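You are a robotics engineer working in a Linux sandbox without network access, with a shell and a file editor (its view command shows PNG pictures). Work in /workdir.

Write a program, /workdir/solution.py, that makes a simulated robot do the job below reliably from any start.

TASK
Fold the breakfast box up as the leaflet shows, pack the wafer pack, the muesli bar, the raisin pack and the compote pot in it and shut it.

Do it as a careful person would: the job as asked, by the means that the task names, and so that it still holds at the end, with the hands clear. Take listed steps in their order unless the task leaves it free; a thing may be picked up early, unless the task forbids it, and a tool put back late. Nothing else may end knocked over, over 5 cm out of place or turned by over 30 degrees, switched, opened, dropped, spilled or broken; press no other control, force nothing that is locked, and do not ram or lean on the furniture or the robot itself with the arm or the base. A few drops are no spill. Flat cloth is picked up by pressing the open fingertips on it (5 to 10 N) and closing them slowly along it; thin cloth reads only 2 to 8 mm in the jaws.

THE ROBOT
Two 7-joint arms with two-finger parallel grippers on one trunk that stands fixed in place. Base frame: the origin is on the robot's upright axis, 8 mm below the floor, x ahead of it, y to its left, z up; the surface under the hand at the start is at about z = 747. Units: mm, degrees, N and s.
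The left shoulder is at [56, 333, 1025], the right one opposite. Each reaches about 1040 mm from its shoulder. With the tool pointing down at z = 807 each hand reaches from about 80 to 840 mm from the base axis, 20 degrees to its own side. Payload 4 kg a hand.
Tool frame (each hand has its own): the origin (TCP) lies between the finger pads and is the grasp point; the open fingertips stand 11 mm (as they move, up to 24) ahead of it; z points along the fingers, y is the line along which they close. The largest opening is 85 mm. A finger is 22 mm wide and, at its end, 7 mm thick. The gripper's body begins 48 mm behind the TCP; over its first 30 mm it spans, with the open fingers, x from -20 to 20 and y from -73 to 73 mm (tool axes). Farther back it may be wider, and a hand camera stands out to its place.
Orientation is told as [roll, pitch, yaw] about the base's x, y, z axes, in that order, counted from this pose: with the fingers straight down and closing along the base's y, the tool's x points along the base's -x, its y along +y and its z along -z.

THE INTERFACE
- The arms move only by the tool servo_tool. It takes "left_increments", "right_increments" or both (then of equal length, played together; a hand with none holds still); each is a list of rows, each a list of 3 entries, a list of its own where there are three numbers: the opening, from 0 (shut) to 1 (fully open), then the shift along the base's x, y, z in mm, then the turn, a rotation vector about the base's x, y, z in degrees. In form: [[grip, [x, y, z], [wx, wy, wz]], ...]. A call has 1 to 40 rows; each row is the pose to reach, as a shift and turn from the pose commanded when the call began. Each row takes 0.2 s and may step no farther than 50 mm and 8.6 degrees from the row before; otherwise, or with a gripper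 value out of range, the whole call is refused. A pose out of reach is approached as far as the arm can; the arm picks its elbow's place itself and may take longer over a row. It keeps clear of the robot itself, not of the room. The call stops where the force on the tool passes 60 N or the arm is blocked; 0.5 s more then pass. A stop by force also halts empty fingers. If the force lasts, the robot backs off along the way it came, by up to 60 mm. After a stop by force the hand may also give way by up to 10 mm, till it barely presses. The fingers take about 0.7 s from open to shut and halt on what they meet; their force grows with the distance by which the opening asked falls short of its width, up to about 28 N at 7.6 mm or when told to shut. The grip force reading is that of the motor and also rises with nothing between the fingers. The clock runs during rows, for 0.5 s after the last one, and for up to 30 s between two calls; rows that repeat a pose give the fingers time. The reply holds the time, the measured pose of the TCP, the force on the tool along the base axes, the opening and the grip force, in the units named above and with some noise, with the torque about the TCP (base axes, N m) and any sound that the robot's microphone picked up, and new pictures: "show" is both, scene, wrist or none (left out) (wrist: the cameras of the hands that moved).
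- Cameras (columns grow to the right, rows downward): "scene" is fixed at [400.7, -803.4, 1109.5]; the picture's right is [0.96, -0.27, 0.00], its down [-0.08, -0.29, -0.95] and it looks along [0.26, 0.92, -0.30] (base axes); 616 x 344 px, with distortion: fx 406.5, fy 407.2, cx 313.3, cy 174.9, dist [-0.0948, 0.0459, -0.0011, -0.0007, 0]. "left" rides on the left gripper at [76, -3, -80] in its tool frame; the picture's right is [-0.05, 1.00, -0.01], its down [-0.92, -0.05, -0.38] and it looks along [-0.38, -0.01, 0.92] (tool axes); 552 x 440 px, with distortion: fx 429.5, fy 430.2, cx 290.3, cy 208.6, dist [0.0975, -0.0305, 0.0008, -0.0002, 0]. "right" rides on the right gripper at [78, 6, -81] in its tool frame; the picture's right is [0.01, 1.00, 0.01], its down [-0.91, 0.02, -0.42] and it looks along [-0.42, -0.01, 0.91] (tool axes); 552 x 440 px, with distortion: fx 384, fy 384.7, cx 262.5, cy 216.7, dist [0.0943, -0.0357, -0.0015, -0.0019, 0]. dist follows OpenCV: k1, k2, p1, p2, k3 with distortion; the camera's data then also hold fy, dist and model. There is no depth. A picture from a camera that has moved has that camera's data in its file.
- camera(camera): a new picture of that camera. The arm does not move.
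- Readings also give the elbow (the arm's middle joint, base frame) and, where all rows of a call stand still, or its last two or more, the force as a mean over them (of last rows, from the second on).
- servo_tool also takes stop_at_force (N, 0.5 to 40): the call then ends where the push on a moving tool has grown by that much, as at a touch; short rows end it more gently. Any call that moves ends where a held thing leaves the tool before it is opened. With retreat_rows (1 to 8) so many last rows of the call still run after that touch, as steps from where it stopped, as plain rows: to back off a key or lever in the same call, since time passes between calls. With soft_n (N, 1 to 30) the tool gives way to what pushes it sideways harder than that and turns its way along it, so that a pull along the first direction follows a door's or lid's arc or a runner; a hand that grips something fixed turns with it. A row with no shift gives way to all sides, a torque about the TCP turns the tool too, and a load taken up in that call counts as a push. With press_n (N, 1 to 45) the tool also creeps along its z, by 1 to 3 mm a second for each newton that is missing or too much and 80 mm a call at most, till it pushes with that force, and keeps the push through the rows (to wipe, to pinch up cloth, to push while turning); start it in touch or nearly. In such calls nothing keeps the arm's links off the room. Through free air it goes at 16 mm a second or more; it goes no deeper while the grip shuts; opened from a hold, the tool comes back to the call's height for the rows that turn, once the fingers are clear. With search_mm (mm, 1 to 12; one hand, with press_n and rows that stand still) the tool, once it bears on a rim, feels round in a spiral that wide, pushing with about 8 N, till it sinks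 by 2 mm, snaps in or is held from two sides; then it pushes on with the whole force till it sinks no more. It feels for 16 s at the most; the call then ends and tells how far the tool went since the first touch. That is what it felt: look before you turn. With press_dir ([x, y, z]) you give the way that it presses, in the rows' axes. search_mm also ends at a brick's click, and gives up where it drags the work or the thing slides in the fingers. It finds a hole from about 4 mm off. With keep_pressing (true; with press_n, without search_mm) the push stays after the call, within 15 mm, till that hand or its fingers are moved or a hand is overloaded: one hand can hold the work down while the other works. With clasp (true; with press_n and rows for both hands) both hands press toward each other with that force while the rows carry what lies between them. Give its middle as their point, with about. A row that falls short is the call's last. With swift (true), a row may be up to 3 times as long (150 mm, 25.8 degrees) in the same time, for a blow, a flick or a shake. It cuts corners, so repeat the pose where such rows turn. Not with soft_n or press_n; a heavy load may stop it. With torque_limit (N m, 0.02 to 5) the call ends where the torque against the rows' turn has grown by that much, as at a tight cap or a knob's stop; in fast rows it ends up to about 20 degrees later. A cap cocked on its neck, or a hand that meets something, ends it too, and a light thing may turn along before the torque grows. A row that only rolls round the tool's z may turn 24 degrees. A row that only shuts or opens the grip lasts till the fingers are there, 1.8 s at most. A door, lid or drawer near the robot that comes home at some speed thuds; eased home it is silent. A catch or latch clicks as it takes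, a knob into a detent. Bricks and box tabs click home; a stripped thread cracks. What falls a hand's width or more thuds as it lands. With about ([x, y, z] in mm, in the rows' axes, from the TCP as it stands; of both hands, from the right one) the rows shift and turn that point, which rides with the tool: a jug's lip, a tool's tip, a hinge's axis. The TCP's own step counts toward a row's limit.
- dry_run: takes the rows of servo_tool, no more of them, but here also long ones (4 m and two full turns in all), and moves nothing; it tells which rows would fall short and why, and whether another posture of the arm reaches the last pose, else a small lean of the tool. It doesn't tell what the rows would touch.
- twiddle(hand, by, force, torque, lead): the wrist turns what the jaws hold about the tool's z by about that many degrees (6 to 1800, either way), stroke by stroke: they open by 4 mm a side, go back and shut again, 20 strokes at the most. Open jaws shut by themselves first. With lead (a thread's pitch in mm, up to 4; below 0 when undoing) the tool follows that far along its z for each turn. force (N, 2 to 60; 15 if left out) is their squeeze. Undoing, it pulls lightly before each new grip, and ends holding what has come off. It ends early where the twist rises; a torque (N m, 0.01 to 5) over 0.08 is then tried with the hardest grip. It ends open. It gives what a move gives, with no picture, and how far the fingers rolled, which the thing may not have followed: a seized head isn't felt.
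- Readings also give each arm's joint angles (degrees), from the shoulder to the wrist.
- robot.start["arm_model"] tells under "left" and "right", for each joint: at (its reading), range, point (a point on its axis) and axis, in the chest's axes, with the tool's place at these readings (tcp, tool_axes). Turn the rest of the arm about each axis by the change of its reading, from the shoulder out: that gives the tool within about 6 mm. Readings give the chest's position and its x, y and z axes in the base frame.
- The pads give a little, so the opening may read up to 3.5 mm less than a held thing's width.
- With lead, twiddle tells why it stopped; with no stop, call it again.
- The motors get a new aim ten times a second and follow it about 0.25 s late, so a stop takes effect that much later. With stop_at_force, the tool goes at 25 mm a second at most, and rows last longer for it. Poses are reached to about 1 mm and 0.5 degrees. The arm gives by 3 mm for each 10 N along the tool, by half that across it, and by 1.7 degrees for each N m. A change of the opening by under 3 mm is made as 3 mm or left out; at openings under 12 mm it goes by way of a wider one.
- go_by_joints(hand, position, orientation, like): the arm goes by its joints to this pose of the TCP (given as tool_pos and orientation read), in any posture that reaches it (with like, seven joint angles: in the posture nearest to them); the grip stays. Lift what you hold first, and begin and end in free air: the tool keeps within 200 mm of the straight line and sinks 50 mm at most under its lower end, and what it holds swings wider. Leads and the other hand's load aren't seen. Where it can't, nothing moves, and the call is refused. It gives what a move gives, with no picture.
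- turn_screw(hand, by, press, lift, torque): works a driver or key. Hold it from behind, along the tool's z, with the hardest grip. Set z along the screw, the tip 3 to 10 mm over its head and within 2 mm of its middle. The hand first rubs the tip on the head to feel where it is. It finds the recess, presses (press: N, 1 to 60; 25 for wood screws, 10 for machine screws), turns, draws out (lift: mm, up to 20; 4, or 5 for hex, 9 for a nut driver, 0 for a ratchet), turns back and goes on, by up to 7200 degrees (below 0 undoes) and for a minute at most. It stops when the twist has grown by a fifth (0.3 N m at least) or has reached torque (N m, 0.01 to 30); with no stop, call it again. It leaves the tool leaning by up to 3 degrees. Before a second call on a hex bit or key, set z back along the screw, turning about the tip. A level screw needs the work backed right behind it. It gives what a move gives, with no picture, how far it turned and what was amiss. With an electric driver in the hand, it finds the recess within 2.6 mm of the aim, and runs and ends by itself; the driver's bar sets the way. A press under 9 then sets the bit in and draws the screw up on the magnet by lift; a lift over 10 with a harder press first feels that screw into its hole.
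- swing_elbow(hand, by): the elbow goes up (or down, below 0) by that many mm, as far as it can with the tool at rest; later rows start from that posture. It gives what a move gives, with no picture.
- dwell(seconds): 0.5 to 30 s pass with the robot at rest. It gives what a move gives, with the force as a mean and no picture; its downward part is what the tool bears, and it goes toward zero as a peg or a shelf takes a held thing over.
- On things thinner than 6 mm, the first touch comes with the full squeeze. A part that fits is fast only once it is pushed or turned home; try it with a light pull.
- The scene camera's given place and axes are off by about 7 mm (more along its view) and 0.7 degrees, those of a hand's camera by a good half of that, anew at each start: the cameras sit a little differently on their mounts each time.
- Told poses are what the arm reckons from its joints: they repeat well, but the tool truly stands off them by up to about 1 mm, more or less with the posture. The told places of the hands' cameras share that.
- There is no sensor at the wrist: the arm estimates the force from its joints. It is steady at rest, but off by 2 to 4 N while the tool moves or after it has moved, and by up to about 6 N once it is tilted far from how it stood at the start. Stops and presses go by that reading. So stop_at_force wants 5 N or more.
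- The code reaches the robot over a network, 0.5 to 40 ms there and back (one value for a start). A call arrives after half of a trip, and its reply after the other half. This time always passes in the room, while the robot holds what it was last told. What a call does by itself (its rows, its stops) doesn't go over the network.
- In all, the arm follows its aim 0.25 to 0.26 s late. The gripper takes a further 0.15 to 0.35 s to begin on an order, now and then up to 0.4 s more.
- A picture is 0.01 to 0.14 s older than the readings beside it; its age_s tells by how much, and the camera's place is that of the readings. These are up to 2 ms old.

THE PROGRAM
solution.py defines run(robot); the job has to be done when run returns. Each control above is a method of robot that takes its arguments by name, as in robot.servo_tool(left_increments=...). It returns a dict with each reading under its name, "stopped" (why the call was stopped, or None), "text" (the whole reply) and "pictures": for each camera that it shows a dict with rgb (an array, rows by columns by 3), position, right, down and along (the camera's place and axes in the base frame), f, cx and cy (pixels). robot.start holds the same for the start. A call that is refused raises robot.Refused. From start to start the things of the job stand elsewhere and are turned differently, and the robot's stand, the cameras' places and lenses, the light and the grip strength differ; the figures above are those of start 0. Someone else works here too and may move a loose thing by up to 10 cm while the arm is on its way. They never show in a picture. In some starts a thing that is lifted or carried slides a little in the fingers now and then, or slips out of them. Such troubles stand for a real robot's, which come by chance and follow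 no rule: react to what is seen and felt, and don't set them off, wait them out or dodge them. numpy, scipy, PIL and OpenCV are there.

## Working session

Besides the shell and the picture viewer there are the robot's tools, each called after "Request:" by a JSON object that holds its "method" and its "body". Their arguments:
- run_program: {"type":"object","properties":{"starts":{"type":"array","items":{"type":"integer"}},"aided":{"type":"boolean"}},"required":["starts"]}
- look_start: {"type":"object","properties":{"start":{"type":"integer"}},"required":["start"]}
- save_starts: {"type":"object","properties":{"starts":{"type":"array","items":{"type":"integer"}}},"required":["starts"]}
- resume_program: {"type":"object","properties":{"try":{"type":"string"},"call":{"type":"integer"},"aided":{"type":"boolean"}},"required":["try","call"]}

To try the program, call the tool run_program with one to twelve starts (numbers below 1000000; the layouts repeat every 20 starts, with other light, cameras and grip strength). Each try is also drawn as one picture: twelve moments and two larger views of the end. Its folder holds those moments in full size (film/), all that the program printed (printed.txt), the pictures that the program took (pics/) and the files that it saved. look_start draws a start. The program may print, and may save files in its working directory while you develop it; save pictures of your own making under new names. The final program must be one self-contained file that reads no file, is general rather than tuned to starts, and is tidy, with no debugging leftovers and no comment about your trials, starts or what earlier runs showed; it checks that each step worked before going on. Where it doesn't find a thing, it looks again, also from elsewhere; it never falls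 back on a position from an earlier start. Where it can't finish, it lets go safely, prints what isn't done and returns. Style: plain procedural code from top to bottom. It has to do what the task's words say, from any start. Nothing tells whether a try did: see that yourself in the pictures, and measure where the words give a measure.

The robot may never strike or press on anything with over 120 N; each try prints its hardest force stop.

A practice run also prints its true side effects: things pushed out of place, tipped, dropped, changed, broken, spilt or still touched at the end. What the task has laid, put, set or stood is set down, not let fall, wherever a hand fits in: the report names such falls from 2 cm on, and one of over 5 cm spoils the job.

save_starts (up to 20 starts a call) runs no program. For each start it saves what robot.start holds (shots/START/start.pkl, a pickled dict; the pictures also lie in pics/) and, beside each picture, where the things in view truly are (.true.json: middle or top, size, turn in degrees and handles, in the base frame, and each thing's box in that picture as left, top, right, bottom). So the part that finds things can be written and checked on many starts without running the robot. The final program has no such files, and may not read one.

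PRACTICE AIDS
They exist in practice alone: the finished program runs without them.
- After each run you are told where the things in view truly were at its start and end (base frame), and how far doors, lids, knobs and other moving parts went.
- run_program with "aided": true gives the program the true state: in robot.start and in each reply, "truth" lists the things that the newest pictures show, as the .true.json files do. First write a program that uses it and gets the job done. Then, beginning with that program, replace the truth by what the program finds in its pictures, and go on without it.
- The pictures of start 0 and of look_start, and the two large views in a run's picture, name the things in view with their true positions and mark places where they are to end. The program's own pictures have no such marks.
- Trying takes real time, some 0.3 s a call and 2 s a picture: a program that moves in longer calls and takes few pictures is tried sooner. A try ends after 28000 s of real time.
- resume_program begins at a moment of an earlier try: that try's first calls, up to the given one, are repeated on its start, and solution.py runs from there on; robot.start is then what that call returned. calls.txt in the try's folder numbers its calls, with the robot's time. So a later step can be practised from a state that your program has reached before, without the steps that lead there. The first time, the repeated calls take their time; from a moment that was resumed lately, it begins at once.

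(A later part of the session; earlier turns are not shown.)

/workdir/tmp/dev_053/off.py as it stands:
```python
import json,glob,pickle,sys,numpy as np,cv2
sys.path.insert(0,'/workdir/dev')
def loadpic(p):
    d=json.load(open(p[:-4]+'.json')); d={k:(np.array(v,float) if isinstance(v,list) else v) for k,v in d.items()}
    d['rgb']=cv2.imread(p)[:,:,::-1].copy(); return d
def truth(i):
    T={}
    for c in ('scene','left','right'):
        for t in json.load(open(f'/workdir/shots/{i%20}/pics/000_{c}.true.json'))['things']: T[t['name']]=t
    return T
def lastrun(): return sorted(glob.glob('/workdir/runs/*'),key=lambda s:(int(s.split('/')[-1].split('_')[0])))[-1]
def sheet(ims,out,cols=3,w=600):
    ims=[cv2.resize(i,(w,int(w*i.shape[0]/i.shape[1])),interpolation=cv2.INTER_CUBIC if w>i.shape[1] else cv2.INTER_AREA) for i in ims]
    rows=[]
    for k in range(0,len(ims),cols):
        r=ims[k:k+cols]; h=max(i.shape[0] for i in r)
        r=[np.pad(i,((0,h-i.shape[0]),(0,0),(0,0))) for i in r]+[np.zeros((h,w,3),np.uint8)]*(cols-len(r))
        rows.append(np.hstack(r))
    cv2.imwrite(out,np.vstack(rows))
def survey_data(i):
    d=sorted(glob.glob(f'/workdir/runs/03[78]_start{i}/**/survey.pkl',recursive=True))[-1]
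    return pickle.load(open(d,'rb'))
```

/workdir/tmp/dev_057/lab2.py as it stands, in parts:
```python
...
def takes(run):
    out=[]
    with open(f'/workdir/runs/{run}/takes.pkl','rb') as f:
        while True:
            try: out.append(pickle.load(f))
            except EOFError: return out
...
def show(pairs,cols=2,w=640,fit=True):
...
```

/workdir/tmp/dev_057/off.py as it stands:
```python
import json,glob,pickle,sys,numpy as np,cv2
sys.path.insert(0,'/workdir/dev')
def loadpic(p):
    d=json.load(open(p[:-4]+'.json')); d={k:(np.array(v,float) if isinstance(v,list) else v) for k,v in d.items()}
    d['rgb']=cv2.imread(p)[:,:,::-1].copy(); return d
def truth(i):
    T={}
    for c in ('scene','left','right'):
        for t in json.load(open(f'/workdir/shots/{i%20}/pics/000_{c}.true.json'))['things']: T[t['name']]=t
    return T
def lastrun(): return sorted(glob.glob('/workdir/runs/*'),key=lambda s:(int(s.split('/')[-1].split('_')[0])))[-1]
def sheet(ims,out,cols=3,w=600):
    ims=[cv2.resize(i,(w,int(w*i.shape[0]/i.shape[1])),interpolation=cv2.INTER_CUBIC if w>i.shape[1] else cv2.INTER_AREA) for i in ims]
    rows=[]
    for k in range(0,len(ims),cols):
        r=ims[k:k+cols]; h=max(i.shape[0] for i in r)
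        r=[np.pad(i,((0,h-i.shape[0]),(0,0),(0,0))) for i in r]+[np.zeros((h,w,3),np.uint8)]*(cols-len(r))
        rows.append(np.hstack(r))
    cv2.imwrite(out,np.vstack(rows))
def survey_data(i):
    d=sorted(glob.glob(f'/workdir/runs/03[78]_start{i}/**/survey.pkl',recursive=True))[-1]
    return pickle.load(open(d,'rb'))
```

View /workdir/runs/061_start45/film.png

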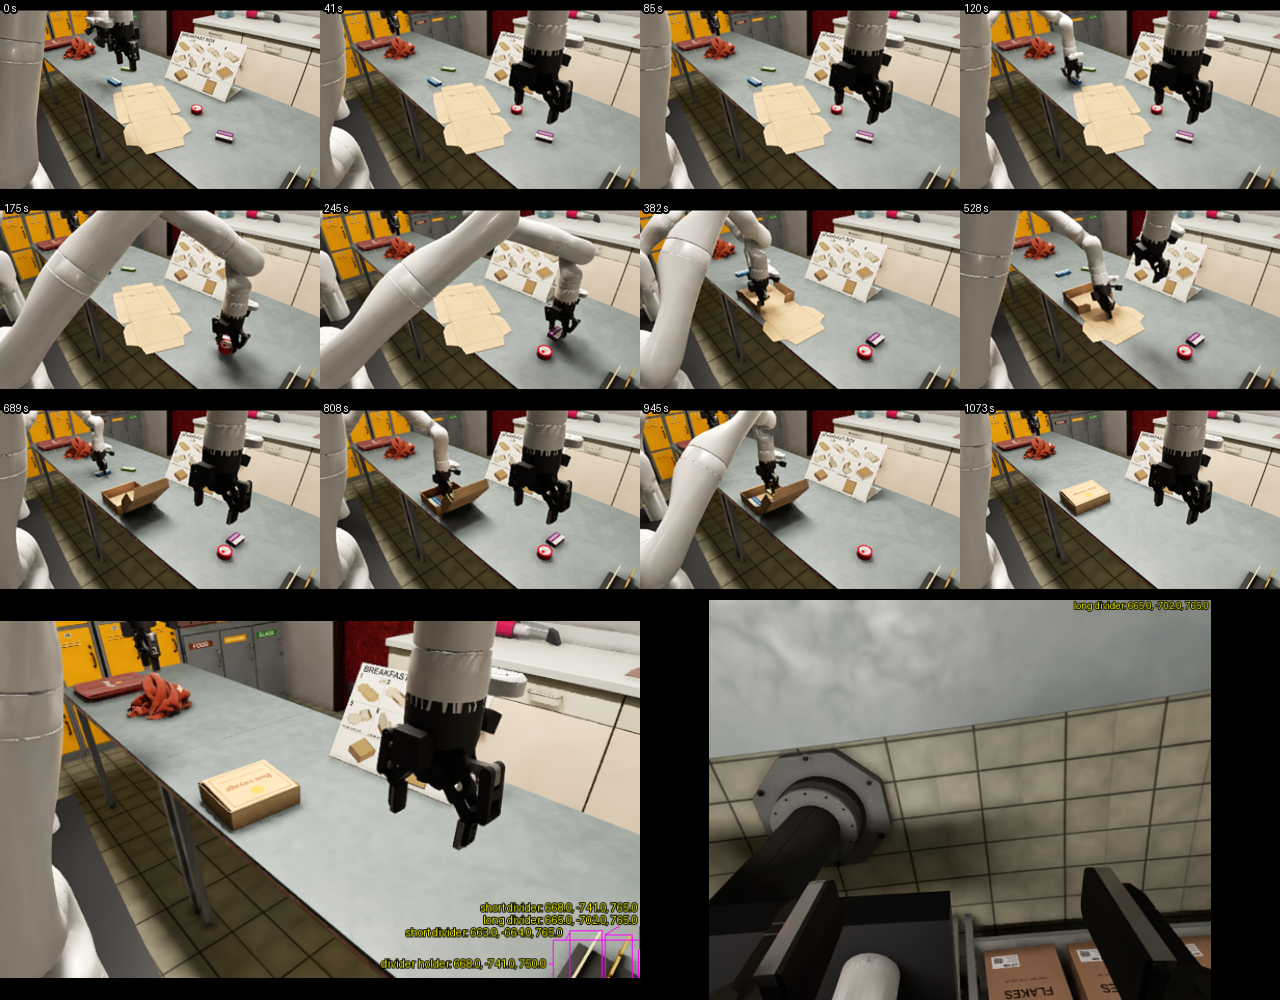

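```bash
cd /workdir && cat dev/lab2.py; for s in 41 52 49 42 47 48; do echo == $s; WD=135 ./G '^(DROP|XX|f |!!|== raise)' 061_start$s | sed -n '/== raise/,$p' | grep -v 'shove\|pack_food:' | cut -c1-125; done
```

```text
import sys,time,zlib,types; sys.path.insert(0,'/workdir/dev')
from off import *
for f in ('core','see','j1','j2'): exec(compile(open(f'/workdir/dev/{f}.py').read(),f'/workdir/dev/{f}.py','exec'))
def state(run,stage):
    S.clear(); S.update(pickle.loads(zlib.decompress(open(f'/workdir/runs/{run}/state_{stage}.pkl','rb').read())))
def takes(run):
    out=[]
    with open(f'/workdir/runs/{run}/takes.pkl','rb') as f:
        while True:
            try: out.append(pickle.load(f))
            except EOFError: return out
def restore(t):
    import copy
    S.update(copy.deepcopy(t['S'])); S['last']=t['last']
    if 'box' in S: set_box(*S['box'])
    p=dict(t['pic']); p['rgb']=cv2.imdecode(t['png'],1); p['position']=p['told'][0]; p['right'],p['down'],p['along']=p['told'][1]
    return prepared(p,t['camera'])
def draw_box(p,k=2,col=(0,0,255),im=None,only=None):
    im=cv2.resize(p['rgb'][:,:,::-1],None,fx=k,fy=k,interpolation=cv2.INTER_CUBIC) if im is None else im
    for n,c in folded(S['angles']).items():
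        if only is None or n in only: cv2.polylines(im,[np.round(((project(p,world(c[len(c)//2:]))+.5)*k-.5)*16).clip(-1e5,1e5).astype(np.int32)],True,col,1,cv2.LINE_AA,4)
    return im
def true_name(n):
    far,near=('left','right') if S['front']=='left' else ('right','left')
    return 'breakfast box '+n.replace('far',far).replace('near',near).replace('wing','lid wing').replace('flap','lid flap')
def map_image():
    im=np.dstack([S['top']*150+S['inside']*40]*3).astype(np.uint8)
    if 'busy' in S: im[S['busy'],2]+=60
    for c in folded({}).values(): cv2.polylines(im,[to_map(world(c)).astype(np.int32)],True,(0,90,160),1)
    for n,p in S['food'].items(): cv2.fillConvexPoly(im,cv2.convexHull(to_map(food_corners(n,p)).astype(np.int32)),(255,0,0))
    for h in HANDS: cv2.circle(im,tuple(map(int,to_map(shoulder(h)))),330,(0,160,0),1)
    return im[::-1,::-1].copy()
def show(pairs,cols=2,w=640,fit=True):
    ims=[]
    for run,call in pairs:
        state(run,'survey'); t=[t for t in takes(run) if t['call']==call][0]; p=restore(t)
        if fit: print(run,call,round(fit_box([p]),2),{k:round(v) for k,v in S['angles'].items()})
        im=draw_box(p); m=outline_matches(p,3)
        for q in m[1]: cv2.circle(im,tuple(map(int,q*2+.5)),2,(0,255,0),-1)
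        im[cv2.resize(p['open'],None,fx=2,fy=2)<.5]//=2; ims.append(im)
    sheet(ims,'/workdir/tmp/a.png',cols,w)
== 41
== raise_lid c439 t=789
f pick_up:8<pack:4 c442 wafer  q=1.16 [446, 488, 180, 96, 43] uv[-24.4, 390.8] err [-2.0, -0.0] w0.3
f see_packed:3<pack:13 c486 wafer  q=1.18 [440, 97, 270, 96, 43] uv[-31.8, 0.4] err [-1.5, -0.8] w0.3
f pick_up:8<pack:4 c501 muesli q=1.15 [559, 486, 0, 96, 29] uv[99.6, 388.1] err [-2.2, -1.6] w-0.7
DROP muesli bar c531 at [58.8, 129.4, 102.7]
f see_packed:3<pack:13 c543 muesli q=0.74 [517, 233, 55, 96, 29] uv[54.2, 134.9] err [-10.1, -15.2] w-0.7
f spot_food:2<close_up:6 c546 muesli q=1.03 [527, 248, 56, 96, 29] uv[64.3, 150.0] err [-0.2, -0.0] w-0.7
f spot_food:2<close_up:6 c546 muesli q=1.03 [527, 248, 56, 96, 29] uv[64.3, 150.0] err [-0.2, -0.0] w-0.7
f pick_up:8<pack:4 c550 muesli q=1.18 [526, 247, 56, 96, 29] uv[63.5, 149.2] err [-1.0, -0.8] w-0.7
f see_packed:3<pack:13 c598 muesli q=1.08 [502, 98, 90, 98, 30] uv[37.4, 0.7] err [-1.5, -1.0] w-0.2
f pick_up:8<pack:4 c612 raisin q=1.18 [458, -447, 180, 57, 39] uv[-15.5, -543.4] err [1.0, -0.8] w-1.1
f see_packed:3<pack:13 c656 raisin q=1.15 [471, 48, 182, 58, 40] uv[5.1, -48.2] err [-0.5, 0.5] w-0.4
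f pick_up:8<pack:4 c659 compot q=1.28 [551, -446, 0, 51, 51] uv[77.4, -543.8] err [0.8, -0.0] w-1.1
DROP compote pot c676 at [36.6, -222.5, 269.6]
f see_packed:3<pack:13 c687 compot q=0.76 [482, -83, 0, 50, 50] uv[13.5, -179.9] err [-0.9, 2.4] w-1.9
f spot_food:2<close_up:6 c690 compot q=0.80 [484, -86, 0, 52, 52] uv[15.3, -183.4] err [1.0, -1.0] w0.5
f pick_up:8<park:3 c714 compot q=0.14 [518, -117, 0, 52, 52] uv[46.2, -315.2] err [35.0, -133.2] w0.5
f spot_food:2<close_up:6 c717 compot q=0.88 [483, 13, 0, 53, 53] uv[14.0, -184.0] err [-0.2, -2.8] w1.3
XX pack_food RuntimeError('the fingers found no room round the compote pot')
== 52
== raise_lid c314 t=602
f pick_up:8<pack:4 c318 wafer  q=1.22 [442, 488, 0, 106, 47] uv[-0.7, 387.0] err [1.0, 1.0] w-0.7
f see_packed:3<pack:13 c358 wafer  q=1.17 [413, 99, 89, 106, 47] uv[-27.4, -1.5] err [1.4, -0.8] w-0.7
f pick_up:8<pack:4 c374 muesli q=1.06 [476, -465, 283, 96, 29] uv[35.2, -566.6] err [1.0, -2.2] w-0.7
f see_packed:3<pack:13 c417 muesli q=0.95 [470, 99, 91, 96, 29] uv[38.2, -2.3] err [0.8, -0.1] w-0.7
f pick_up:8<pack:4 c431 raisin q=1.09 [721, 239, 65, 65, 44] uv[291.3, 133.3] err [0.8, 0.8] w-1.0
!! pass_over:8<set_down:4 heard: thud
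DROP raisin pack c471 at [22.6, -39.5, 152.0]
f see_packed:3<pack:13 c482 raisin q=0.96 [449, 58, 349, 65, 44] uv[16.8, -42.8] err [-1.7, -4.9] w-1.0
f pick_up:8<pack:4 c485 raisin q=0.77 [445, 64, 358, 58, 40] uv[12.9, -37.1] err [-5.7, 0.7] w-5.4
f pick_up:8<pack:4 c487 raisin q=0.76 [446, 62, 357, 58, 40] uv[13.7, -38.3] err [-4.9, -0.5] w-5.4
f see_packed:3<pack:13 c517 raisin q=0.96 [446, 48, 354, 64, 43] uv[13.6, -53.6] err [-1.7, -4.4] w-1.6
f pick_up:8<pack:4 c520 compot q=1.27 [327, -443, 0, 48, 48] uv[-113.5, -542.5] err [2.8, -0.2] w-1.2
!! pass_over:8<set_down:4 heard: thud
DROP compote pot c537 at [-54.2, -274.6, 270.1]
f see_packed:3<pack:13 c548 compot q=0.02 [355, -120, 0, 52, 52] uv[-80.1, -219.7] err [-100.0, -81.3] w3.5
f spot_food:2<find_food:10 c565 compot q=0.53 [595, 800, 0, 56, 56] uv[174.4, 696.2] err [139.8, 838.6] w7.4
f spot_food:2<find_food:10 c565 compot q=0.55 [713, 820, 0, 54, 54] uv[292.7, 714.7] err [257.8, 859.0] w5.1
f spot_food:2<find_food:10 c565 compot q=0.52 [539, 817, 0, 52, 52] uv[119.1, 714.3] err [84.2, 855.8] w3.5
f spot_food:2<close_up:6 c568 compot q=0.54 [593, 779, 0, 51, 51] uv[172.5, 675.5] err [138.2, 817.8] w1.9
f spot_food:2<close_up:6 c568 compot q=0.54 [593, 779, 0, 51, 51] uv[172.5, 675.5] err [138.2, 817.8] w1.9
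f spot_food:2<close_up:6 c570 compot q=0.56 [685, 797, 0, 56, 56] uv[264.8, 692.0] err [230.2, 835.8] w6.6
f spot_food:2<close_up:6 c570 compot q=0.56 [685, 797, 0, 56, 56] uv[264.8, 692.0] err [230.2, 835.8] w6.6
f spot_food:2<close_up:6 c573 compot q=0.51 [578, 808, 0, 56, 56] uv[157.8, 704.5] err [123.0, 846.6] w6.6
f spot_food:2<close_up:6 c573 compot q=0.54 [591, 767, 0, 48, 48] uv[170.3, 663.9] err [136.2, 806.2] w-1.2
f spot_food:2<close_up:6 c575 compot q=0.54 [611, 814, 0, 52, 52] uv[190.7, 710.8] err [155.8, 853.4] w3.5
f spot_food:2<close_up:6 c575 compot q=0.54 [611, 814, 0, 52, 52] uv[190.7, 710.8] err [155.8, 853.4] w3.5
f spot_food:2<close_up:6 c575 compot q=0.57 [560, 821, 0, 55, 55] uv[140.0, 718.0] err [105.0, 859.8] w5.9
f spot_food:2<close_up:6 c580 compot q=0.65 [565, 814, 0, 48, 48] uv[145.1, 711.5] err [110.2, 853.4] w-1.2
f spot_food:2<close_up:6 c580 compot q=0.53 [628, 812, 0, 48, 48] uv[207.4, 708.1] err [172.6, 851.0] w-1.2
f spot_food:2<find_food:10 c592 compot q=0.52 [595, 797, 0, 56, 56] uv[174.4, 693.8] err [139.8, 836.2] w7.4
f spot_food:2<find_food:10 c592 compot q=0.55 [713, 819, 0, 55, 55] uv[292.7, 713.9] err [257.8, 858.2] w5.9
f spot_food:2<find_food:10 c592 compot q=0.53 [540, 818, 0, 54, 54] uv[120.3, 715.5] err [85.4, 857.0] w5.1
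f spot_food:2<close_up:6 c594 compot q=0.55 [593, 778, 0, 52, 52] uv[172.1, 674.7] err [137.8, 817.0] w2.7
f spot_food:2<close_up:6 c594 compot q=0.55 [593, 778, 0, 52, 52] uv[172.1, 674.7] err [137.8, 817.0] w2.7
f spot_food:2<close_up:6 c596 compot q=0.56 [685, 797, 0, 56, 56] uv[264.8, 692.0] err [230.2, 835.8] w6.6
f spot_food:2<close_up:6 c596 compot q=0.56 [685, 797, 0, 56, 56] uv[264.8, 692.0] err [230.2, 835.8] w6.6
f spot_food:2<close_up:6 c599 compot q=0.53 [580, 801, 0, 52, 52] uv[160.1, 697.7] err [125.4, 839.8] w2.7
f spot_food:2<close_up:6 c599 compot q=0.51 [668, 822, 0, 53, 53] uv[248.0, 717.9] err [213.0, 861.4] w4.3
f spot_food:2<close_up:6 c601 compot q=0.62 [571, 813, 0, 48, 48] uv[150.7, 709.8] err [115.8, 851.8] w-1.2
f spot_food:2<close_up:6 c601 compot q=0.53 [630, 817, 0, 48, 48] uv[210.3, 713.3] err [175.4, 856.2] w-1.2
f spot_food:2<close_up:6 c604 compot q=0.53 [573, 812, 0, 48, 48] uv[152.6, 708.6] err [117.8, 850.6] w-1.2
f spot_food:2<close_up:6 c604 compot q=0.54 [720, 791, 0, 52, 52] uv[299.5, 685.8] err [265.0, 830.2] w2.7
f spot_food:2<close_up:6 c606 compot q=0.53 [600, 787, 0, 55, 55] uv[179.4, 683.8] err [145.0, 826.2] w5.9
f spot_food:2<close_up:6 c606 compot q=0.52 [609, 810, 0, 52, 52] uv[188.6, 706.8] err [153.8, 849.4] w3.5
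f spot_food:2<close_up:6 c606 compot q=0.54 [559, 820, 0, 52, 52] uv[138.8, 717.2] err [103.8, 859.0] w3.5
f spot_food:2<find_food:10 c618 compot q=0.52 [592, 796, 0, 57, 57] uv[172.0, 692.3] err [137.4, 834.6] w8.2
f spot_food:2<find_food:10 c618 compot q=0.55 [713, 820, 0, 54, 54] uv[292.7, 714.7] err [257.8, 859.0] w5.1
f spot_food:2<find_food:10 c618 compot q=0.51 [541, 817, 0, 52, 52] uv[120.7, 714.7] err [85.8, 856.2] w3.5
XX pack_food RuntimeError("the compote pot wasn't found")
== 49
== raise_lid c361 t=664
f pick_up:8<pack:4 c364 wafer  q=1.23 [523, -456, 0, 99, 45] uv[47.7, -550.1] err [0.2, -1.0] w-0.4
f see_packed:3<pack:13 c404 wafer  q=1.18 [445, 95, 90, 99, 45] uv[-32.0, 1.4] err [0.2, 0.4] w-0.4
f pick_up:8<pack:4 c419 muesli q=1.20 [368, 477, 0, 107, 33] uv[-96.8, 383.9] err [1.4, 1.8] w-0.3
f see_packed:3<pack:13 c465 muesli q=1.12 [507, 95, 90, 109, 33] uv[36.7, 0.0] err [0.6, 0.6] w0.2
f pick_up:8<pack:4 c479 raisin q=1.19 [657, 445, 28, 65, 44] uv[191.4, 348.3] err [0.2, 2.8] w-1.0
DROP raisin pack c523 at [75.9, 101.2, 102.7]
f see_packed:3<pack:13 c534 raisin q=0.53 [543, 191, 0, 59, 40] uv[74.5, 96.0] err [-2.8, -16.5] w-4.8
f spot_food:2<close_up:6 c537 raisin q=0.75 [547, 207, 0, 64, 43] uv[78.4, 111.7] err [0.8, -0.8] w-1.6
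f pick_up:8<park:3 c541 raisin q=0.94 [548, 207, -1, 65, 44] uv[79.6, 111.7] err [2.0, -0.8] w-1.0
f pick_up:8<pack:4 c580 raisin q=0.96 [673, 397, 90, 66, 45] uv[206.4, 300.4] err [-1.8, 0.8] w-0.4
f see_packed:3<pack:13 c628 raisin q=1.13 [478, 48, 1, 65, 44] uv[6.6, -45.8] err [1.5, 1.1] w-1.0
f pick_up:8<pack:4 c631 compot q=1.27 [400, -444, 0, 54, 54] uv[-77.0, -537.0] err [1.0, -1.0] w-0.9
DROP compote pot c648 at [-29.3, -220.4, 270.7]
f see_packed:3<pack:13 c659 compot q=0.20 [415, -128, 0, 52, 52] uv[-57.9, -223.0] err [-17.9, 43.5] w-3.3
f spot_food:2<close_up:6 c662 compot q=1.23 [433, -172, 0, 55, 55] uv[-40.4, -266.7] err [0.2, -0.0] w-0.1
f pick_up:8<park:3 c666 compot q=0.85 [434, -172, 0, 54, 54] uv[-39.6, -266.7] err [1.0, -0.0] w-0.9
!! pick_up:18<park:3 stopped in row 2 (right hand): the force on the tool changed by as much as was asked; the commanded pose
f spot_food:2<close_up:6 c673 compot q=1.24 [433, -172, 0, 55, 55] uv[-40.4, -266.7] err [0.2, -0.0] w-0.1
f pick_up:8<park:3 c676 compot q=0.87 [433, -172, 0, 54, 54] uv[-40.4, -266.7] err [0.2, -0.0] w-0.9
!! pass_over:8<set_down:4 right hand out of reach, approached as far as the arm can: row 1 (row 1: joint 4 at its end (1 is a
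!! set_down:7<park:12 right hand out of reach, approached as far as the arm can: row 1 (row 1: joint 4 at its end (1 is at th
f spot_food:2<close_up:6 c736 compot q=1.26 [447, -387, 0, 54, 54] uv[-29.3, -481.7] err [0.8, -0.8] w-0.9
f pick_up:8<park:3 c739 compot q=1.27 [448, -387, 0, 53, 53] uv[-28.5, -481.7] err [1.6, -0.8] w-1.7
!! set_down:7<park:12 stopped in row 7 (right hand): the force on the tool changed by as much as was asked; the commanded pos
f pick_up:8<pack:4 c771 compot q=1.28 [449, -446, 0, 53, 53] uv[-28.0, -541.0] err [1.8, -1.0] w-1.7
f see_packed:3<pack:13 c800 compot q=1.24 [477, 115, 0, 54, 54] uv[6.4, 19.5] err [0.9, 1.7] w-0.9
XX shut_lid RuntimeError("the lid wouldn't stay shut")
== 42
== raise_lid c366 t=674
f pick_up:8<pack:4 c370 wafer  q=1.15 [457, 448, 0, 106, 47] uv[-44.6, -546.7] err [0.2, 2.0] w-0.7
!! pass_over:8<set_down:4 heard: thud
DROP wafer pack c400 at [-36.4, -246.0, 266.0]
f see_packed:3<pack:13 c411 wafer  q=0.17 [443, 99, 197, 106, 47] uv[-59.3, -200.8] err [16.0, -187.8] w-0.7
f spot_food:2<close_up:6 c416 wafer  q=1.21 [426, 285, 82, 106, 47] uv[-76.4, -386.5] err [-1.0, -2.2] w-0.7
f spot_food:2<close_up:6 c416 wafer  q=1.21 [426, 285, 82, 106, 47] uv[-76.4, -386.5] err [-1.0, -2.2] w-0.7
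f pick_up:8<pack:4 c421 wafer  q=1.17 [427, 288, 82, 104, 47] uv[-75.6, -389.7] err [-0.2, 1.0] w-1.3
f see_packed:3<pack:13 c461 wafer  q=1.20 [472, -100, 270, 107, 48] uv[-30.7, -1.3] err [-0.3, 0.5] w0.0
f pick_up:8<pack:4 c476 muesli q=1.17 [704, 394, 180, 109, 33] uv[202.1, -499.3] err [-0.4, 2.0] w0.2
!! pass_over:8<set_down:4 heard: thud
DROP muesli bar c514 at [36.4, 0.0, 83.6]
f see_packed:3<pack:13 c525 muesli q=0.96 [530, -102, 90, 104, 32] uv[36.5, -0.5] err [0.1, -1.2] w-1.3
f pick_up:8<pack:4 c528 muesli q=1.17 [531, -103, 90, 109, 33] uv[37.7, 0.3] err [1.3, -2.0] w0.2
!! pass_over:8<set_down:4 right hand out of reach, approached as far as the arm can: row 1 (row 1: joint 7 at its end (1 is a
!! set_down:7<pack:10 right hand out of reach, approached as far as the arm can: row 1 (row 1: joint 7 at its end (1 is at th
!! stand_back:3<pack:12 right hand out of reach, approached as far as the arm can: row 1 (row 1: joint 6, 7 at its end (1 is 
f see_packed:3<pack:13 c637 muesli q=1.04 [524, -107, 256, 107, 33] uv[30.6, 4.6] err [-2.0, 0.5] w-0.3
f pick_up:8<pack:4 c640 muesli q=1.13 [527, -110, 256, 110, 34] uv[33.5, 7.0] err [0.8, -1.9] w0.6
f see_packed:3<pack:13 c718 muesli q=1.09 [529, -102, 89, 109, 33] uv[35.3, -0.6] err [-0.9, 1.9] w0.2
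f pick_up:8<pack:4 c732 raisin q=1.19 [494, -488, -1, 62, 42] uv[5.1, 385.8] err [-0.0, -2.0] w-1.9
f see_packed:3<pack:13 c774 raisin q=1.19 [502, -55, -1, 63, 43] uv[7.3, -47.0] err [0.2, -1.2] w-1.3
f pick_up:8<pack:4 c777 compot q=1.27 [804, -282, 0, 55, 55] uv[312.3, 175.4] err [-0.0, -2.0] w-1.1
f see_packed:3<pack:13 c806 compot q=1.23 [500, -118, 0, 56, 56] uv[6.5, 15.7] err [-0.7, 0.0] w-0.4
== 47
== raise_lid c347 t=656
f pick_up:8<pack:4 c350 wafer  q=1.19 [702, 471, 0, 104, 47] uv[198.8, 366.7] err [1.0, 2.8] w-1.3
f see_packed:3<pack:13 c392 wafer  q=1.19 [482, 101, 91, 106, 47] uv[-28.8, 0.7] err [0.9, 2.9] w-0.7
f pick_up:8<pack:4 c407 muesli q=1.16 [529, 463, 162, 107, 33] uv[40.3, 361.7] err [0.8, 2.2] w-1.3
f spot_food:2<close_up:6 c466 muesli q=1.15 [479, 381, 163, 109, 33] uv[-12.3, 281.2] err [-0.8, 2.8] w-0.8
f spot_food:2<close_up:6 c466 muesli q=1.15 [479, 381, 163, 109, 33] uv[-12.3, 281.2] err [-0.8, 2.8] w-0.8
f pick_up:8<pack:4 c469 muesli q=1.12 [480, 380, 164, 107, 33] uv[-11.1, 280.4] err [0.4, 2.0] w-1.3
DROP muesli bar c495 at [36.2, -0.0, 88.6]
f see_packed:3<pack:13 c506 muesli q=1.17 [539, 101, 273, 109, 33] uv[36.8, -1.1] err [-1.2, 1.8] w-0.8
f pick_up:8<pack:4 c509 muesli q=1.14 [542, 100, 273, 110, 34] uv[39.6, -2.4] err [1.6, 0.6] w-0.4
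f see_packed:3<pack:13 c566 muesli q=1.18 [537, 105, 92, 109, 33] uv[35.8, 3.3] err [-0.7, 2.5] w-0.8
f pick_up:8<pack:4 c580 raisin q=1.13 [486, -449, 180, 56, 38] uv[-35.7, -548.7] err [-0.6, -3.2] w-0.7
f see_packed:3<pack:13 c622 raisin q=1.17 [512, 54, 182, 57, 39] uv[7.8, -46.8] err [1.0, 3.1] w-0.1
f pick_up:8<pack:4 c625 compot q=1.28 [578, -449, 0, 50, 50] uv[55.6, -551.7] err [-1.0, -2.8] w-0.9
!! pass_over:8<set_down:4 heard: thud
DROP compote pot c642 at [36.1, -320.8, 262.0]
f see_packed:3<pack:13 c653 compot q=0.11 [554, -191, 0, 52, 52] uv[41.2, -293.6] err [1.2, 16.9] w1.5
f spot_food:2<close_up:6 c656 compot q=1.26 [553, -208, 0, 51, 51] uv[39.2, -310.4] err [-0.2, -0.0] w-0.1
f pick_up:8<pack:4 c660 compot q=1.28 [550, -208, 0, 51, 51] uv[36.4, -310.3] err [-3.0, -0.0] w-0.1
f see_packed:3<pack:13 c689 compot q=1.25 [511, 122, 0, 50, 50] uv[8.9, 20.7] err [-0.5, 1.5] w-0.9
== 48
== raise_lid c378 t=704
f pick_up:8<pack:4 c381 wafer  q=1.18 [470, 489, 180, 92, 41] uv[-0.5, 386.7] err [0.4, 2.2] w-0.8
DROP wafer pack c415 at [-25.6, 82.9, 102.7]
f see_packed:3<pack:13 c426 wafer  q=0.36 [440, 191, 45, 92, 41] uv[-25.0, 89.0] err [-4.5, -30.1] w-0.8
f spot_food:2<close_up:6 c430 wafer  q=0.68 [443, 225, 39, 92, 41] uv[-22.2, 123.5] err [-0.8, 4.2] w-0.8
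f spot_food:2<close_up:6 c430 wafer  q=0.68 [443, 225, 39, 92, 41] uv[-22.2, 123.5] err [-0.8, 4.2] w-0.8
f spot_food:2<close_up:6 c432 wafer  q=0.69 [457, 239, 253, 104, 47] uv[-8.6, 137.8] err [13.2, 18.2] w4.7
f spot_food:2<find_food:10 c445 wafer  q=0.74 [429, 224, 227, 92, 41] uv[-36.1, 121.5] err [-14.8, 2.6] w-0.8
f spot_food:2<find_food:10 c445 wafer  q=0.74 [437, 223, 226, 106, 47] uv[-28.5, 120.9] err [-7.2, 1.8] w5.3
f pick_up:8<pack:4 c448 wafer  q=0.71 [434, 222, 237, 96, 43] uv[-30.9, 120.4] err [-9.6, 1.4] w1.3
f pick_up:8<pack:4 c450 wafer  q=0.84 [434, 214, 240, 110, 49] uv[-31.5, 112.0] err [-10.4, -7.0] w7.4
f pick_up:8<pack:4 c452 wafer  q=0.79 [436, 220, 240, 96, 43] uv[-29.6, 118.1] err [-8.4, -1.0] w1.3
f pick_up:8<pack:4 c454 wafer  q=0.88 [434, 214, 241, 109, 49] uv[-31.1, 112.4] err [-10.0, -6.6] w6.7
f see_packed:3<pack:13 c524 wafer  q=1.19 [432, 109, 269, 92, 41] uv[-30.5, 6.2] err [0.8, 1.9] w-0.8
f pick_up:8<pack:4 c539 muesli q=1.19 [544, -447, 0, 109, 33] uv[92.5, -549.0] err [0.4, -1.2] w0.2
f see_packed:3<pack:13 c589 muesli q=1.14 [492, 101, 90, 109, 33] uv[37.3, -0.9] err [0.9, 0.2] w0.2
f pick_up:8<pack:4 c603 raisin q=1.11 [676, 399, 0, 64, 43] uv[220.1, 297.8] err [-1.0, 1.8] w-0.6
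DROP raisin pack c633 at [4.8, -47.3, 87.3]
f see_packed:3<pack:13 c644 raisin q=1.18 [464, 56, -1, 65, 44] uv[9.0, -47.0] err [0.8, 1.5] w-0.0
f pick_up:8<pack:4 c647 raisin q=1.10 [462, 56, -1, 65, 44] uv[7.0, -46.3] err [-1.2, 2.3] w-0.0
f see_packed:3<pack:13 c695 raisin q=1.19 [461, 57, -1, 65, 44] uv[6.2, -45.2] err [0.8, 0.8] w-0.0
f pick_up:8<pack:4 c698 compot q=1.28 [369, -452, 0, 51, 51] uv[-82.3, -554.6] err [1.2, -2.0] w-0.1
f see_packed:3<pack:13 c727 compot q=1.26 [458, 121, 0, 50, 50] uv[4.1, 19.1] err [-0.5, 1.4] w-0.9
```

```bash
cd /workdir && for d in runs/05[0-8]_* runs/061_*; do grep -H '^!h.*\(pass_over\|set_down\|pick_up\|park\|pack\)' $d/log.txt | cut -c6-150; done; echo; grep -l 'spot_food:2<close_up' runs/05[3-8]*/log.txt; WD=170 ./G '.' 061_start47 | sed -n '/c407/,/c469/p' | tail -22
```

```text
052_start11/log.txt:!h squeeze:6<pick_up:19 stopped in row 3 (left hand): the held thing left the tool; the commanded pose is now the measured on
052_start15/log.txt:!h pick_up:21<park:3 stopped in row 2 (left hand): the held thing left the tool; the commanded pose is now the measured one
052_start15/log.txt:!h squeeze:6<pick_up:19 stopped in row 3 (left hand): the held thing left the tool; the commanded pose is now the measured on
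052_start16/log.txt:!h set_down:4<park:12 stopped in row 5 (left hand): the held thing left the tool; the commanded pose is now the measured one
053_start0/log.txt:!h squeeze:6<pick_up:19 stopped in row 5 (left hand): the held thing left the tool; the commanded pose is now the measured one
053_start1/log.txt:!h squeeze:6<pick_up:19 stopped in row 5 (right hand): the held thing left the tool; the commanded pose is now the measured on
053_start1/log.txt:!h squeeze:6<pick_up:19 stopped in row 5 (left hand): the held thing left the tool; the commanded pose is now the measured one
053_start1/log.txt:!h squeeze:6<pick_up:19 stopped in row 5 (right hand): the held thing left the tool; the commanded pose is now the measured on
053_start3/log.txt:!h squeeze:6<pick_up:19 stopped in row 5 (right hand): the held thing left the tool; the commanded pose is now the measured on
053_start4/log.txt:!h squeeze:6<pick_up:19 stopped in row 5 (right hand): the held thing left the tool; the commanded pose is now the measured on
053_start4/log.txt:!h squeeze:6<pick_up:19 stopped in row 1 (right hand): the held thing left the tool; the commanded pose is now the measured on
053_start4/log.txt:!h squeeze:6<pick_up:19 stopped in row 5 (left hand): the held thing left the tool; the commanded pose is now the measured one
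053_start4/log.txt:!h set_down:7<pack:11 stopped in row 7 (left hand): the held thing left the tool; the commanded pose is now the measured one
053_start4/log.txt:!h squeeze:6<pick_up:19 stopped in row 5 (right hand): the held thing left the tool; the commanded pose is now the measured on
053_start4/log.txt:!h squeeze:6<pick_up:19 stopped in row 5 (right hand): the held thing left the tool; the commanded pose is now the measured on
053_start6/log.txt:!h squeeze:6<pick_up:19 stopped in row 5 (left hand): the held thing left the tool; the commanded pose is now the measured one
053_start6/log.txt:!h squeeze:6<pick_up:19 stopped in row 5 (right hand): the held thing left the tool; the commanded pose is now the measured on
053_start6/log.txt:!h squeeze:6<pick_up:19 stopped in row 5 (right hand): the held thing left the tool; the commanded pose is now the measured on
053_start7/log.txt:!h squeeze:6<pick_up:19 stopped in row 5 (right hand): the held thing left the tool; the commanded pose is now the measured on
053_start9/log.txt:!h squeeze:6<pick_up:19 stopped in row 5 (left hand): the held thing left the tool; the commanded pose is now the measured one
055_start10/log.txt:!h squeeze:6<pick_up:19 stopped in row 5 (left hand): the held thing left the tool; the commanded pose is now the measured on
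055_start10/log.txt:!h squeeze:6<pick_up:19 stopped in row 5 (left hand): the held thing left the tool; the commanded pose is now the measured on
055_start10/log.txt:!h squeeze:6<pick_up:19 stopped in row 5 (left hand): the held thing left the tool; the commanded pose is now the measured on
055_start10/log.txt:!h squeeze:6<pick_up:19 stopped in row 5 (left hand): the held thing left the tool; the commanded pose is now the measured on
055_start10/log.txt:!h squeeze:6<pick_up:19 stopped in row 5 (left hand): the held thing left the tool; the commanded pose is now the measured on
055_start10/log.txt:!h squeeze:6<pick_up:19 stopped in row 5 (right hand): the held thing left the tool; the commanded pose is now the measured o
055_start10/log.txt:!h squeeze:6<pick_up:19 stopped in row 5 (right hand): the held thing left the tool; the commanded pose is now the measured o
055_start11/log.txt:!h squeeze:6<pick_up:19 stopped in row 5 (left hand): the held thing left the tool; the commanded pose is now the measured on
055_start11/log.txt:!h squeeze:6<pick_up:19 stopped in row 5 (right hand): the held thing left the tool; the commanded pose is now the measured o
055_start12/log.txt:!h squeeze:6<pick_up:19 stopped in row 5 (right hand): the held thing left the tool; the commanded pose is now the measured o
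055_start13/log.txt:!h set_down:4<pack:11 stopped in row 9 (left hand): the held thing left the tool; the commanded pose is now the measured one
055_start14/log.txt:!h squeeze:6<pick_up:19 stopped in row 5 (right hand): the held thing left the tool; the commanded pose is now the measured o
055_start14/log.txt:!h set_down:4<pack:11 stopped in row 21 (left hand): the held thing left the tool; the commanded pose is now the measured one
055_start14/log.txt:!h squeeze:6<pick_up:19 stopped in row 5 (left hand): the held thing left the tool; the commanded pose is now the measured on
055_start14/log.txt:!h squeeze:6<pick_up:19 stopped in row 5 (right hand): the held thing left the tool; the commanded pose is now the measured o
055_start15/log.txt:!h squeeze:6<pick_up:19 stopped in row 5 (left hand): the held thing left the tool; the commanded pose is now the measured on
055_start16/log.txt:!h squeeze:6<pick_up:19 stopped in row 5 (right hand): the held thing left the tool; the commanded pose is now the measured o
055_start17/log.txt:!h squeeze:6<pick_up:19 stopped in row 5 (left hand): the held thing left the tool; the commanded pose is now the measured on
055_start17/log.txt:!h squeeze:6<pick_up:19 stopped in row 5 (left hand): the held thing left the tool; the commanded pose is now the measured on
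055_start17/log.txt:!h squeeze:6<pick_up:19 stopped in row 5 (left hand): the held thing left the tool; the commanded pose is now the measured on
055_start17/log.txt:!h squeeze:6<pick_up:19 stopped in row 5 (left hand): the held thing left the tool; the commanded pose is now the measured on
055_start17/log.txt:!h squeeze:6<pick_up:19 stopped in row 5 (left hand): the held thing left the tool; the commanded pose is now the measured on
055_start17/log.txt:!h squeeze:6<pick_up:19 stopped in row 5 (right hand): the held thing left the tool; the commanded pose is now the measured o
055_start17/log.txt:!h squeeze:6<pick_up:19 stopped in row 5 (right hand): the held thing left the tool; the commanded pose is now the measured o
055_start18/log.txt:!h squeeze:6<pick_up:19 stopped in row 5 (left hand): the held thing left the tool; the commanded pose is now the measured on
055_start18/log.txt:!h squeeze:6<pick_up:19 stopped in row 5 (right hand): the held thing left the tool; the commanded pose is now the measured o
055_start18/log.txt:!h squeeze:6<pick_up:19 stopped in row 5 (right hand): the held thing left the tool; the commanded pose is now the measured o
055_start18/log.txt:!h squeeze:6<pick_up:19 stopped in row 5 (right hand): the held thing left the tool; the commanded pose is now the measured o
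055_start19/log.txt:!h squeeze:6<pick_up:19 stopped in row 5 (right hand): the held thing left the tool; the commanded pose is now the measured o
058_start26/log.txt:!h pass_over:8<set_down:4 stopped in row 5 (right hand): the held thing left the tool; the commanded pose is now the measured
058_start31/log.txt:!h pass_over:8<set_down:4 stopped in row 7 (right hand): the held thing left the tool; the commanded pose is now the measured
058_start37/log.txt:!h squeeze:6<pick_up:19 stopped in row 5 (right hand): the held thing left the tool; the commanded pose is now the measured o
058_start39/log.txt:!h squeeze:6<pick_up:19 stopped in row 5 (right hand): the held thing left the tool; the commanded pose is now the measured o
058_start39/log.txt:!h squeeze:6<pick_up:19 stopped in row 5 (right hand): the held thing left the tool; the commanded pose is now the measured o

runs/055_start11/log.txt
runs/055_start13/log.txt
runs/055_start14/log.txt
runs/055_start19/log.txt
runs/058_start22/log.txt
runs/058_start26/log.txt
runs/058_start30/log.txt
runs/058_start31/log.txt
runs/058_start34/log.txt
runs/058_start35/log.txt
m squeeze:8<pick_up:19 c449 t=814 l[40.2, 361.8, 5.4] F[1, -1, 2] o30.4 g0
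m squeeze:7<pick_up:19 c450 t=816 l[40.2, 361.8, 5.7] F[2, -1, 2] o34.4 g0
m squeeze:8<pick_up:19 c451 t=818 l[40.2, 361.8, 5.3] F[2, -1, 2] o29.1 g0
m squeeze:7<pick_up:19 c452 t=820 l[40.2, 361.8, 5.7] F[1, -1, 2] o34.4 g0
m squeeze:8<pick_up:19 c453 t=822 l[40.2, 361.8, 5.3] F[2, -1, 2] o29.1 g0
m squeeze:7<pick_up:19 c454 t=824 l[40.2, 361.8, 5.6] F[1, -1, 2] o33.2 g0
m squeeze:8<pick_up:19 c455 t=825 l[40.2, 361.8, 5.3] F[1, -1, 2] o29.1 g0
m squeeze:7<pick_up:19 c456 t=827 l[40.2, 361.8, 5.6] F[2, -1, 2] o33.2 g0
m squeeze:8<pick_up:19 c457 t=828 l[40.2, 361.8, 5.2] F[1, -1, 2] o28.5 g0
m squeeze:7<pick_up:19 c458 t=830 l[40.2, 361.8, 5.6] F[2, -1, 2] o33.2 g0
m squeeze:8<pick_up:19 c459 t=832 l[40.2, 361.8, 5.2] F[1, -1, 2] o28.5 g0
m squeeze:7<pick_up:19 c460 t=834 l[40.2, 361.8, 5.6] F[2, -1, 2] o32.5 g0
m squeeze:8<pick_up:19 c461 t=836 l[40.2, 361.8, 5.2] F[2, -1, 2] o28.5 g0
m release:2<pick_up:24 c462 t=837 l[40.2, 361.8, 6.0] F[2, -1, 2] o37.2 g0
m release:4<pick_up:24 c463 t=839 l[40.8, 361.8, 76.3] F[0, -1, 1] o37.2 g0
m stand_back:3<find_food:2 c464 t=841 l[-28.0, 385.5, 288.7] F[1, 0, 1] o84.9 g0 r[-63.5, -584.7, 288.1] F[-1, 2, 1] o85.2 g0
m close_up:5<find_food:7 c465 t=843 l[72.0, 347.5, 284.6] F[0, -1, 1] o84.9 g0
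f spot_food:2<close_up:6 c466 muesli q=1.15 [479, 381, 163, 109, 33] uv[-12.3, 281.2] err [-0.8, 2.8] w-0.8
f spot_food:2<close_up:6 c466 muesli q=1.15 [479, 381, 163, 109, 33] uv[-12.3, 281.2] err [-0.8, 2.8] w-0.8
m stand_back:3<close_up:7 c467 t=847 l[-28.2, 386.5, 289.1] F[1, -1, 1] o84.9 g0
m pass_over:8<pick_up:6 c468 t=850 l[-12.4, 282.7, 88.9] F[1, -1, 0] o84.9 g0
f pick_up:8<pack:4 c469 muesli q=1.12 [480, 380, 164, 107, 33] uv[-11.1, 280.4] err [0.4, 2.0] w-1.3
```

```bash
cd /workdir && cat > tmp/v1.py <<'E'
exec(open('/workdir/dev/lab2.py').read())
show([('061_start52',548),('061_start52',551),('061_start41',687),('061_start41',690),('061_start49',659),('061_start49',800)],cols=3,w=520,fit=False)
for run,c in (('061_start52',551),('061_start41',690),('061_start49',662),('061_start49',800),('061_start47',656),('061_start47',689)):
    t=[t for t in takes(run) if t['call']==c][0]
    print(run,c,{k[14:]:v.get('now') for k,v in t['truth'].items() if k.startswith('breakfast box ') and ('lid' in k or 'back' in k)},t['truth']['compote pot'])
E
python3 tmp/v1.py
```

```text
061_start52 551 {'lid': 7.1, 'left lid wing': 97.0, 'back wall': 39.3, 'lid flap': 45.2, 'left back ear': 85.3, 'right lid wing': 96.8, 'right back ear': 85.4} {'name': 'compote pot', 'centre': [455.0, -39.0, 754.0], 'size': [49.0, 49.0, 22.0], 'yaw': 57.0, 'tilt': 0, 'foot_top_z': [743.0, 766.0]}
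061_start41 690 {'right lid wing': 96.4, 'right back ear': 83.7, 'lid': 2.3, 'lid flap': 47.2, 'back wall': -0.0, 'left back ear': 83.7, 'left lid wing': 98.7} {'name': 'compote pot', 'centre': [483.0, -85.0, 759.0], 'size': [52.0, 52.0, 22.0], 'yaw': 150.0, 'tilt': 178, 'foot_top_z': [747.0, 772.0]}
061_start49 662 {'right lid wing': 95.4, 'lid': 0.0, 'back wall': 0.0, 'right back ear': 83.3, 'lid flap': 48.0, 'left lid wing': 98.1, 'left back ear': 83.5} {'name': 'compote pot', 'centre': [433.0, -172.0, 746.0], 'size': [55.0, 55.0, 22.0], 'yaw': 67.0, 'tilt': 0, 'foot_top_z': [735.0, 758.0]}
061_start49 800 {'right lid wing': 91.9, 'lid': 2.3, 'back wall': 0.0, 'right back ear': 83.3, 'lid flap': 48.0, 'left lid wing': 98.1, 'left back ear': 83.5} {'name': 'compote pot', 'centre': [476.0, 113.0, 746.0], 'size': [55.0, 55.0, 22.0], 'yaw': 2.0, 'tilt': 0, 'foot_top_z': [735.0, 758.0]}
061_start47 656 {'left lid wing': 97.6, 'lid': 7.5, 'left back ear': 85.2, 'back wall': 39.6, 'lid flap': 46.2, 'right lid wing': 95.3, 'right back ear': 86.3} {'name': 'compote pot', 'centre': [553.0, -208.0, 751.0], 'size': [51.0, 51.0, 25.0], 'yaw': 127.0, 'tilt': 0, 'foot_top_z': [738.0, 764.0]}
061_start47 689 {'left lid wing': 97.6, 'lid': 7.5, 'left back ear': 85.2, 'back wall': 39.6, 'lid flap': 46.2, 'right lid wing': 95.3, 'right back ear': 86.3} {'name': 'compote pot', 'centre': [511.0, 120.0, 754.0], 'size': [51.0, 51.0, 25.0], 'yaw': 172.0, 'tilt': 0, 'foot_top_z': [741.0, 767.0]}
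```

View /workdir/tmp/a.png

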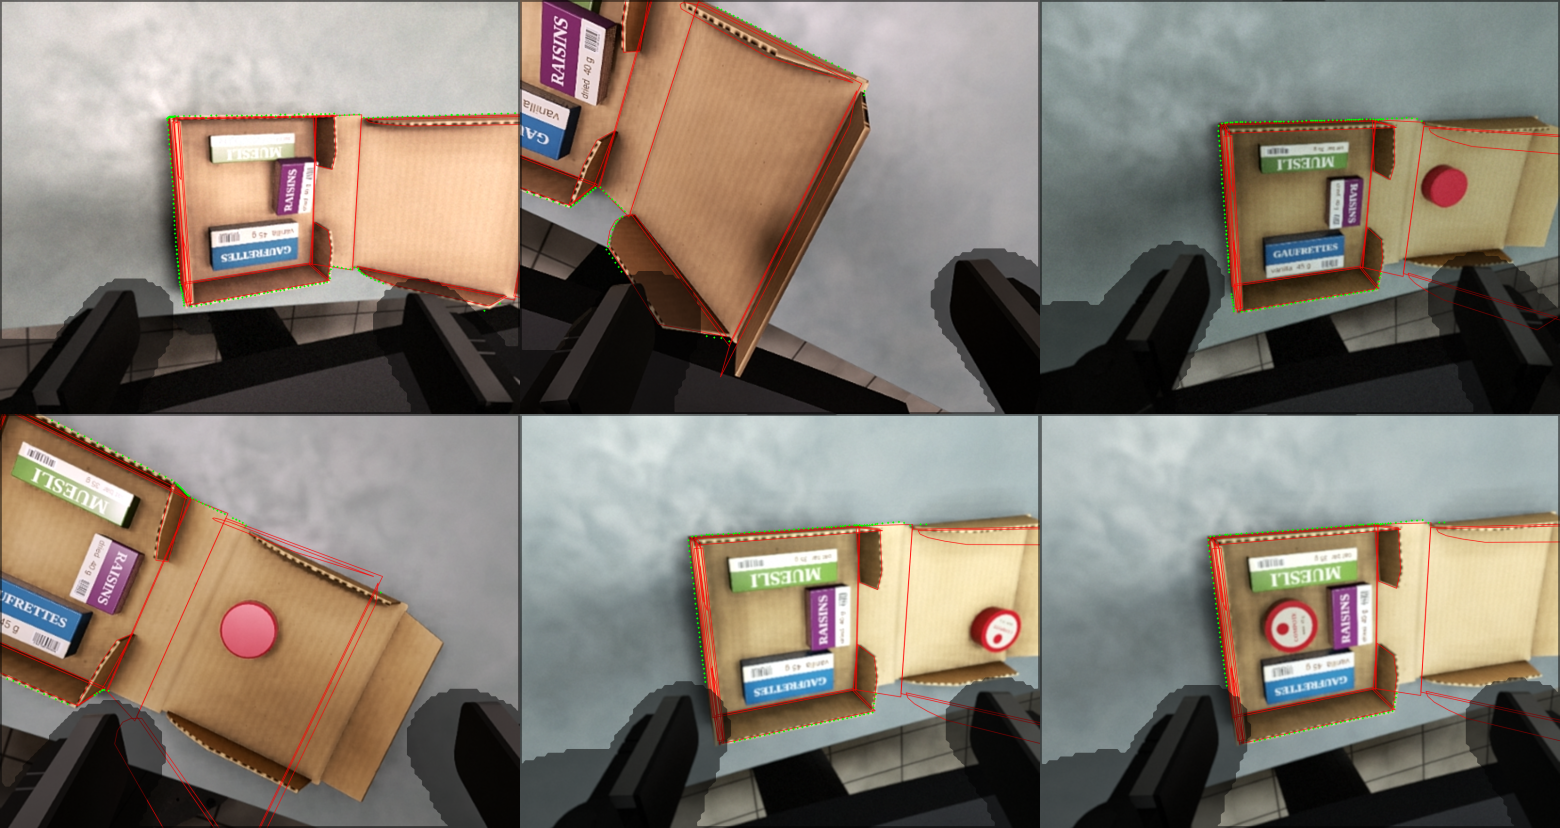

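```bash
cd /workdir && for r in 061_start45 061_start40 061_start43 058_start33 058_start22 058_start39; do WD=150 ./G 'tuck_lid_in:(18|19|20|21|22) ' $r | cut -c1-135; echo; done; grep -n "ed.py" -r dev/*.py | head -2; cat dev/ed.py; cat R
```

```text
# 061_start45

# 061_start40

# 061_start43

# 058_start33

# 058_start22

# 058_start39

import re
def sub(f,a,b):
    p=f'/workdir/dev/{f}.py'; s=open(p).read(); assert s.count(a)==1,(f,a,s.count(a)); open(p,'w').write(s.replace(a,b))
def put(f,text,before=None):
    """replace (or insert before) whole top-level functions"""
    p=f'/workdir/dev/{f}.py'; s=open(p).read()
    for part in re.split(r'\n\n\n(?=def )',text.strip('\n')):
        name=re.match(r'def (\w+)',part).group(1)
        m=re.search(r'^def '+name+r'\(.*?(?=\n\n\n|\n?\Z)',s,re.S|re.M)
        if m: s=s[:m.start()]+part+s[m.end():]
        elif before: i=s.index('def '+before+'('); s=s[:i]+part+'\n\n\n'+s[i:]
        else: s=s.rstrip('\n')+'\n\n\n'+part+'\n'
    open(p,'w').write(s)
def drop(f,name):
    p=f'/workdir/dev/{f}.py'; s=open(p).read(); s,n=re.subn(r'^def '+name+r'\(.*?(\n\n\n|\n?\Z)','',s,1,re.S|re.M); assert n; open(p,'w').write(s)
#!/usr/bin/env python3
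# R [run] : short report of each try
import sys,glob,re,os,pickle,numpy as np
r=sys.argv[1] if len(sys.argv)>1 else sorted(os.listdir('/workdir/runs'))[-1].split('_')[0]
for d in sorted(glob.glob(f'/workdir/runs/{r}*'),key=lambda s:[int(x) for x in re.findall(r'\d+',s)]):
    L=open(d+'/log.txt').read().split('\n'); s=os.path.basename(d)+' '+([l for l in L if l.startswith('==')] or [''])[-1][3:]
    last={}
    for l in L:
        m=re.match(r'f see_packed\S* c\d+ (\w+) +q=([\d.]+) .*uv\[(.*?), (.*?)\]',l)
        if m: last[m[1]]=f"{m[1][0]}({float(m[3]):.0f},{float(m[4]):.0f})"
    s+=' '+' '.join(last.values())+' picks%d finds%d'%(sum(l.startswith('m pick_up:21') or l.startswith('m pick_up:22') for l in L),sum(l.startswith('m stand_back:3<find_food') for l in L))
    s+=' minq%.2f'%min(float(x) for l in L if l.startswith('b look') for x in re.findall(r'q=([\d.]+)',l))
    s+=' A '+','.join(re.findall(r' (-?[\d.]+)(?: true.*)?$',l)[0] for l in L if l.startswith('a '))
    s+=' shutq'+str(max([x for l in L if l.startswith('f shut') for x in re.findall(r'q=(-?[\d.]+)',l)],default=''))
    print(s)
    for l in L:
        if l.startswith('XX') or l.startswith('!!') and not re.search('feel_table|click, click',l):
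            print('   ',re.sub(r'; the commanded.*|approached as far as the arm can: row \d+ |\(1 is at the shoulder\)|on the tool changed by as much as was asked','',l)[:150])
```

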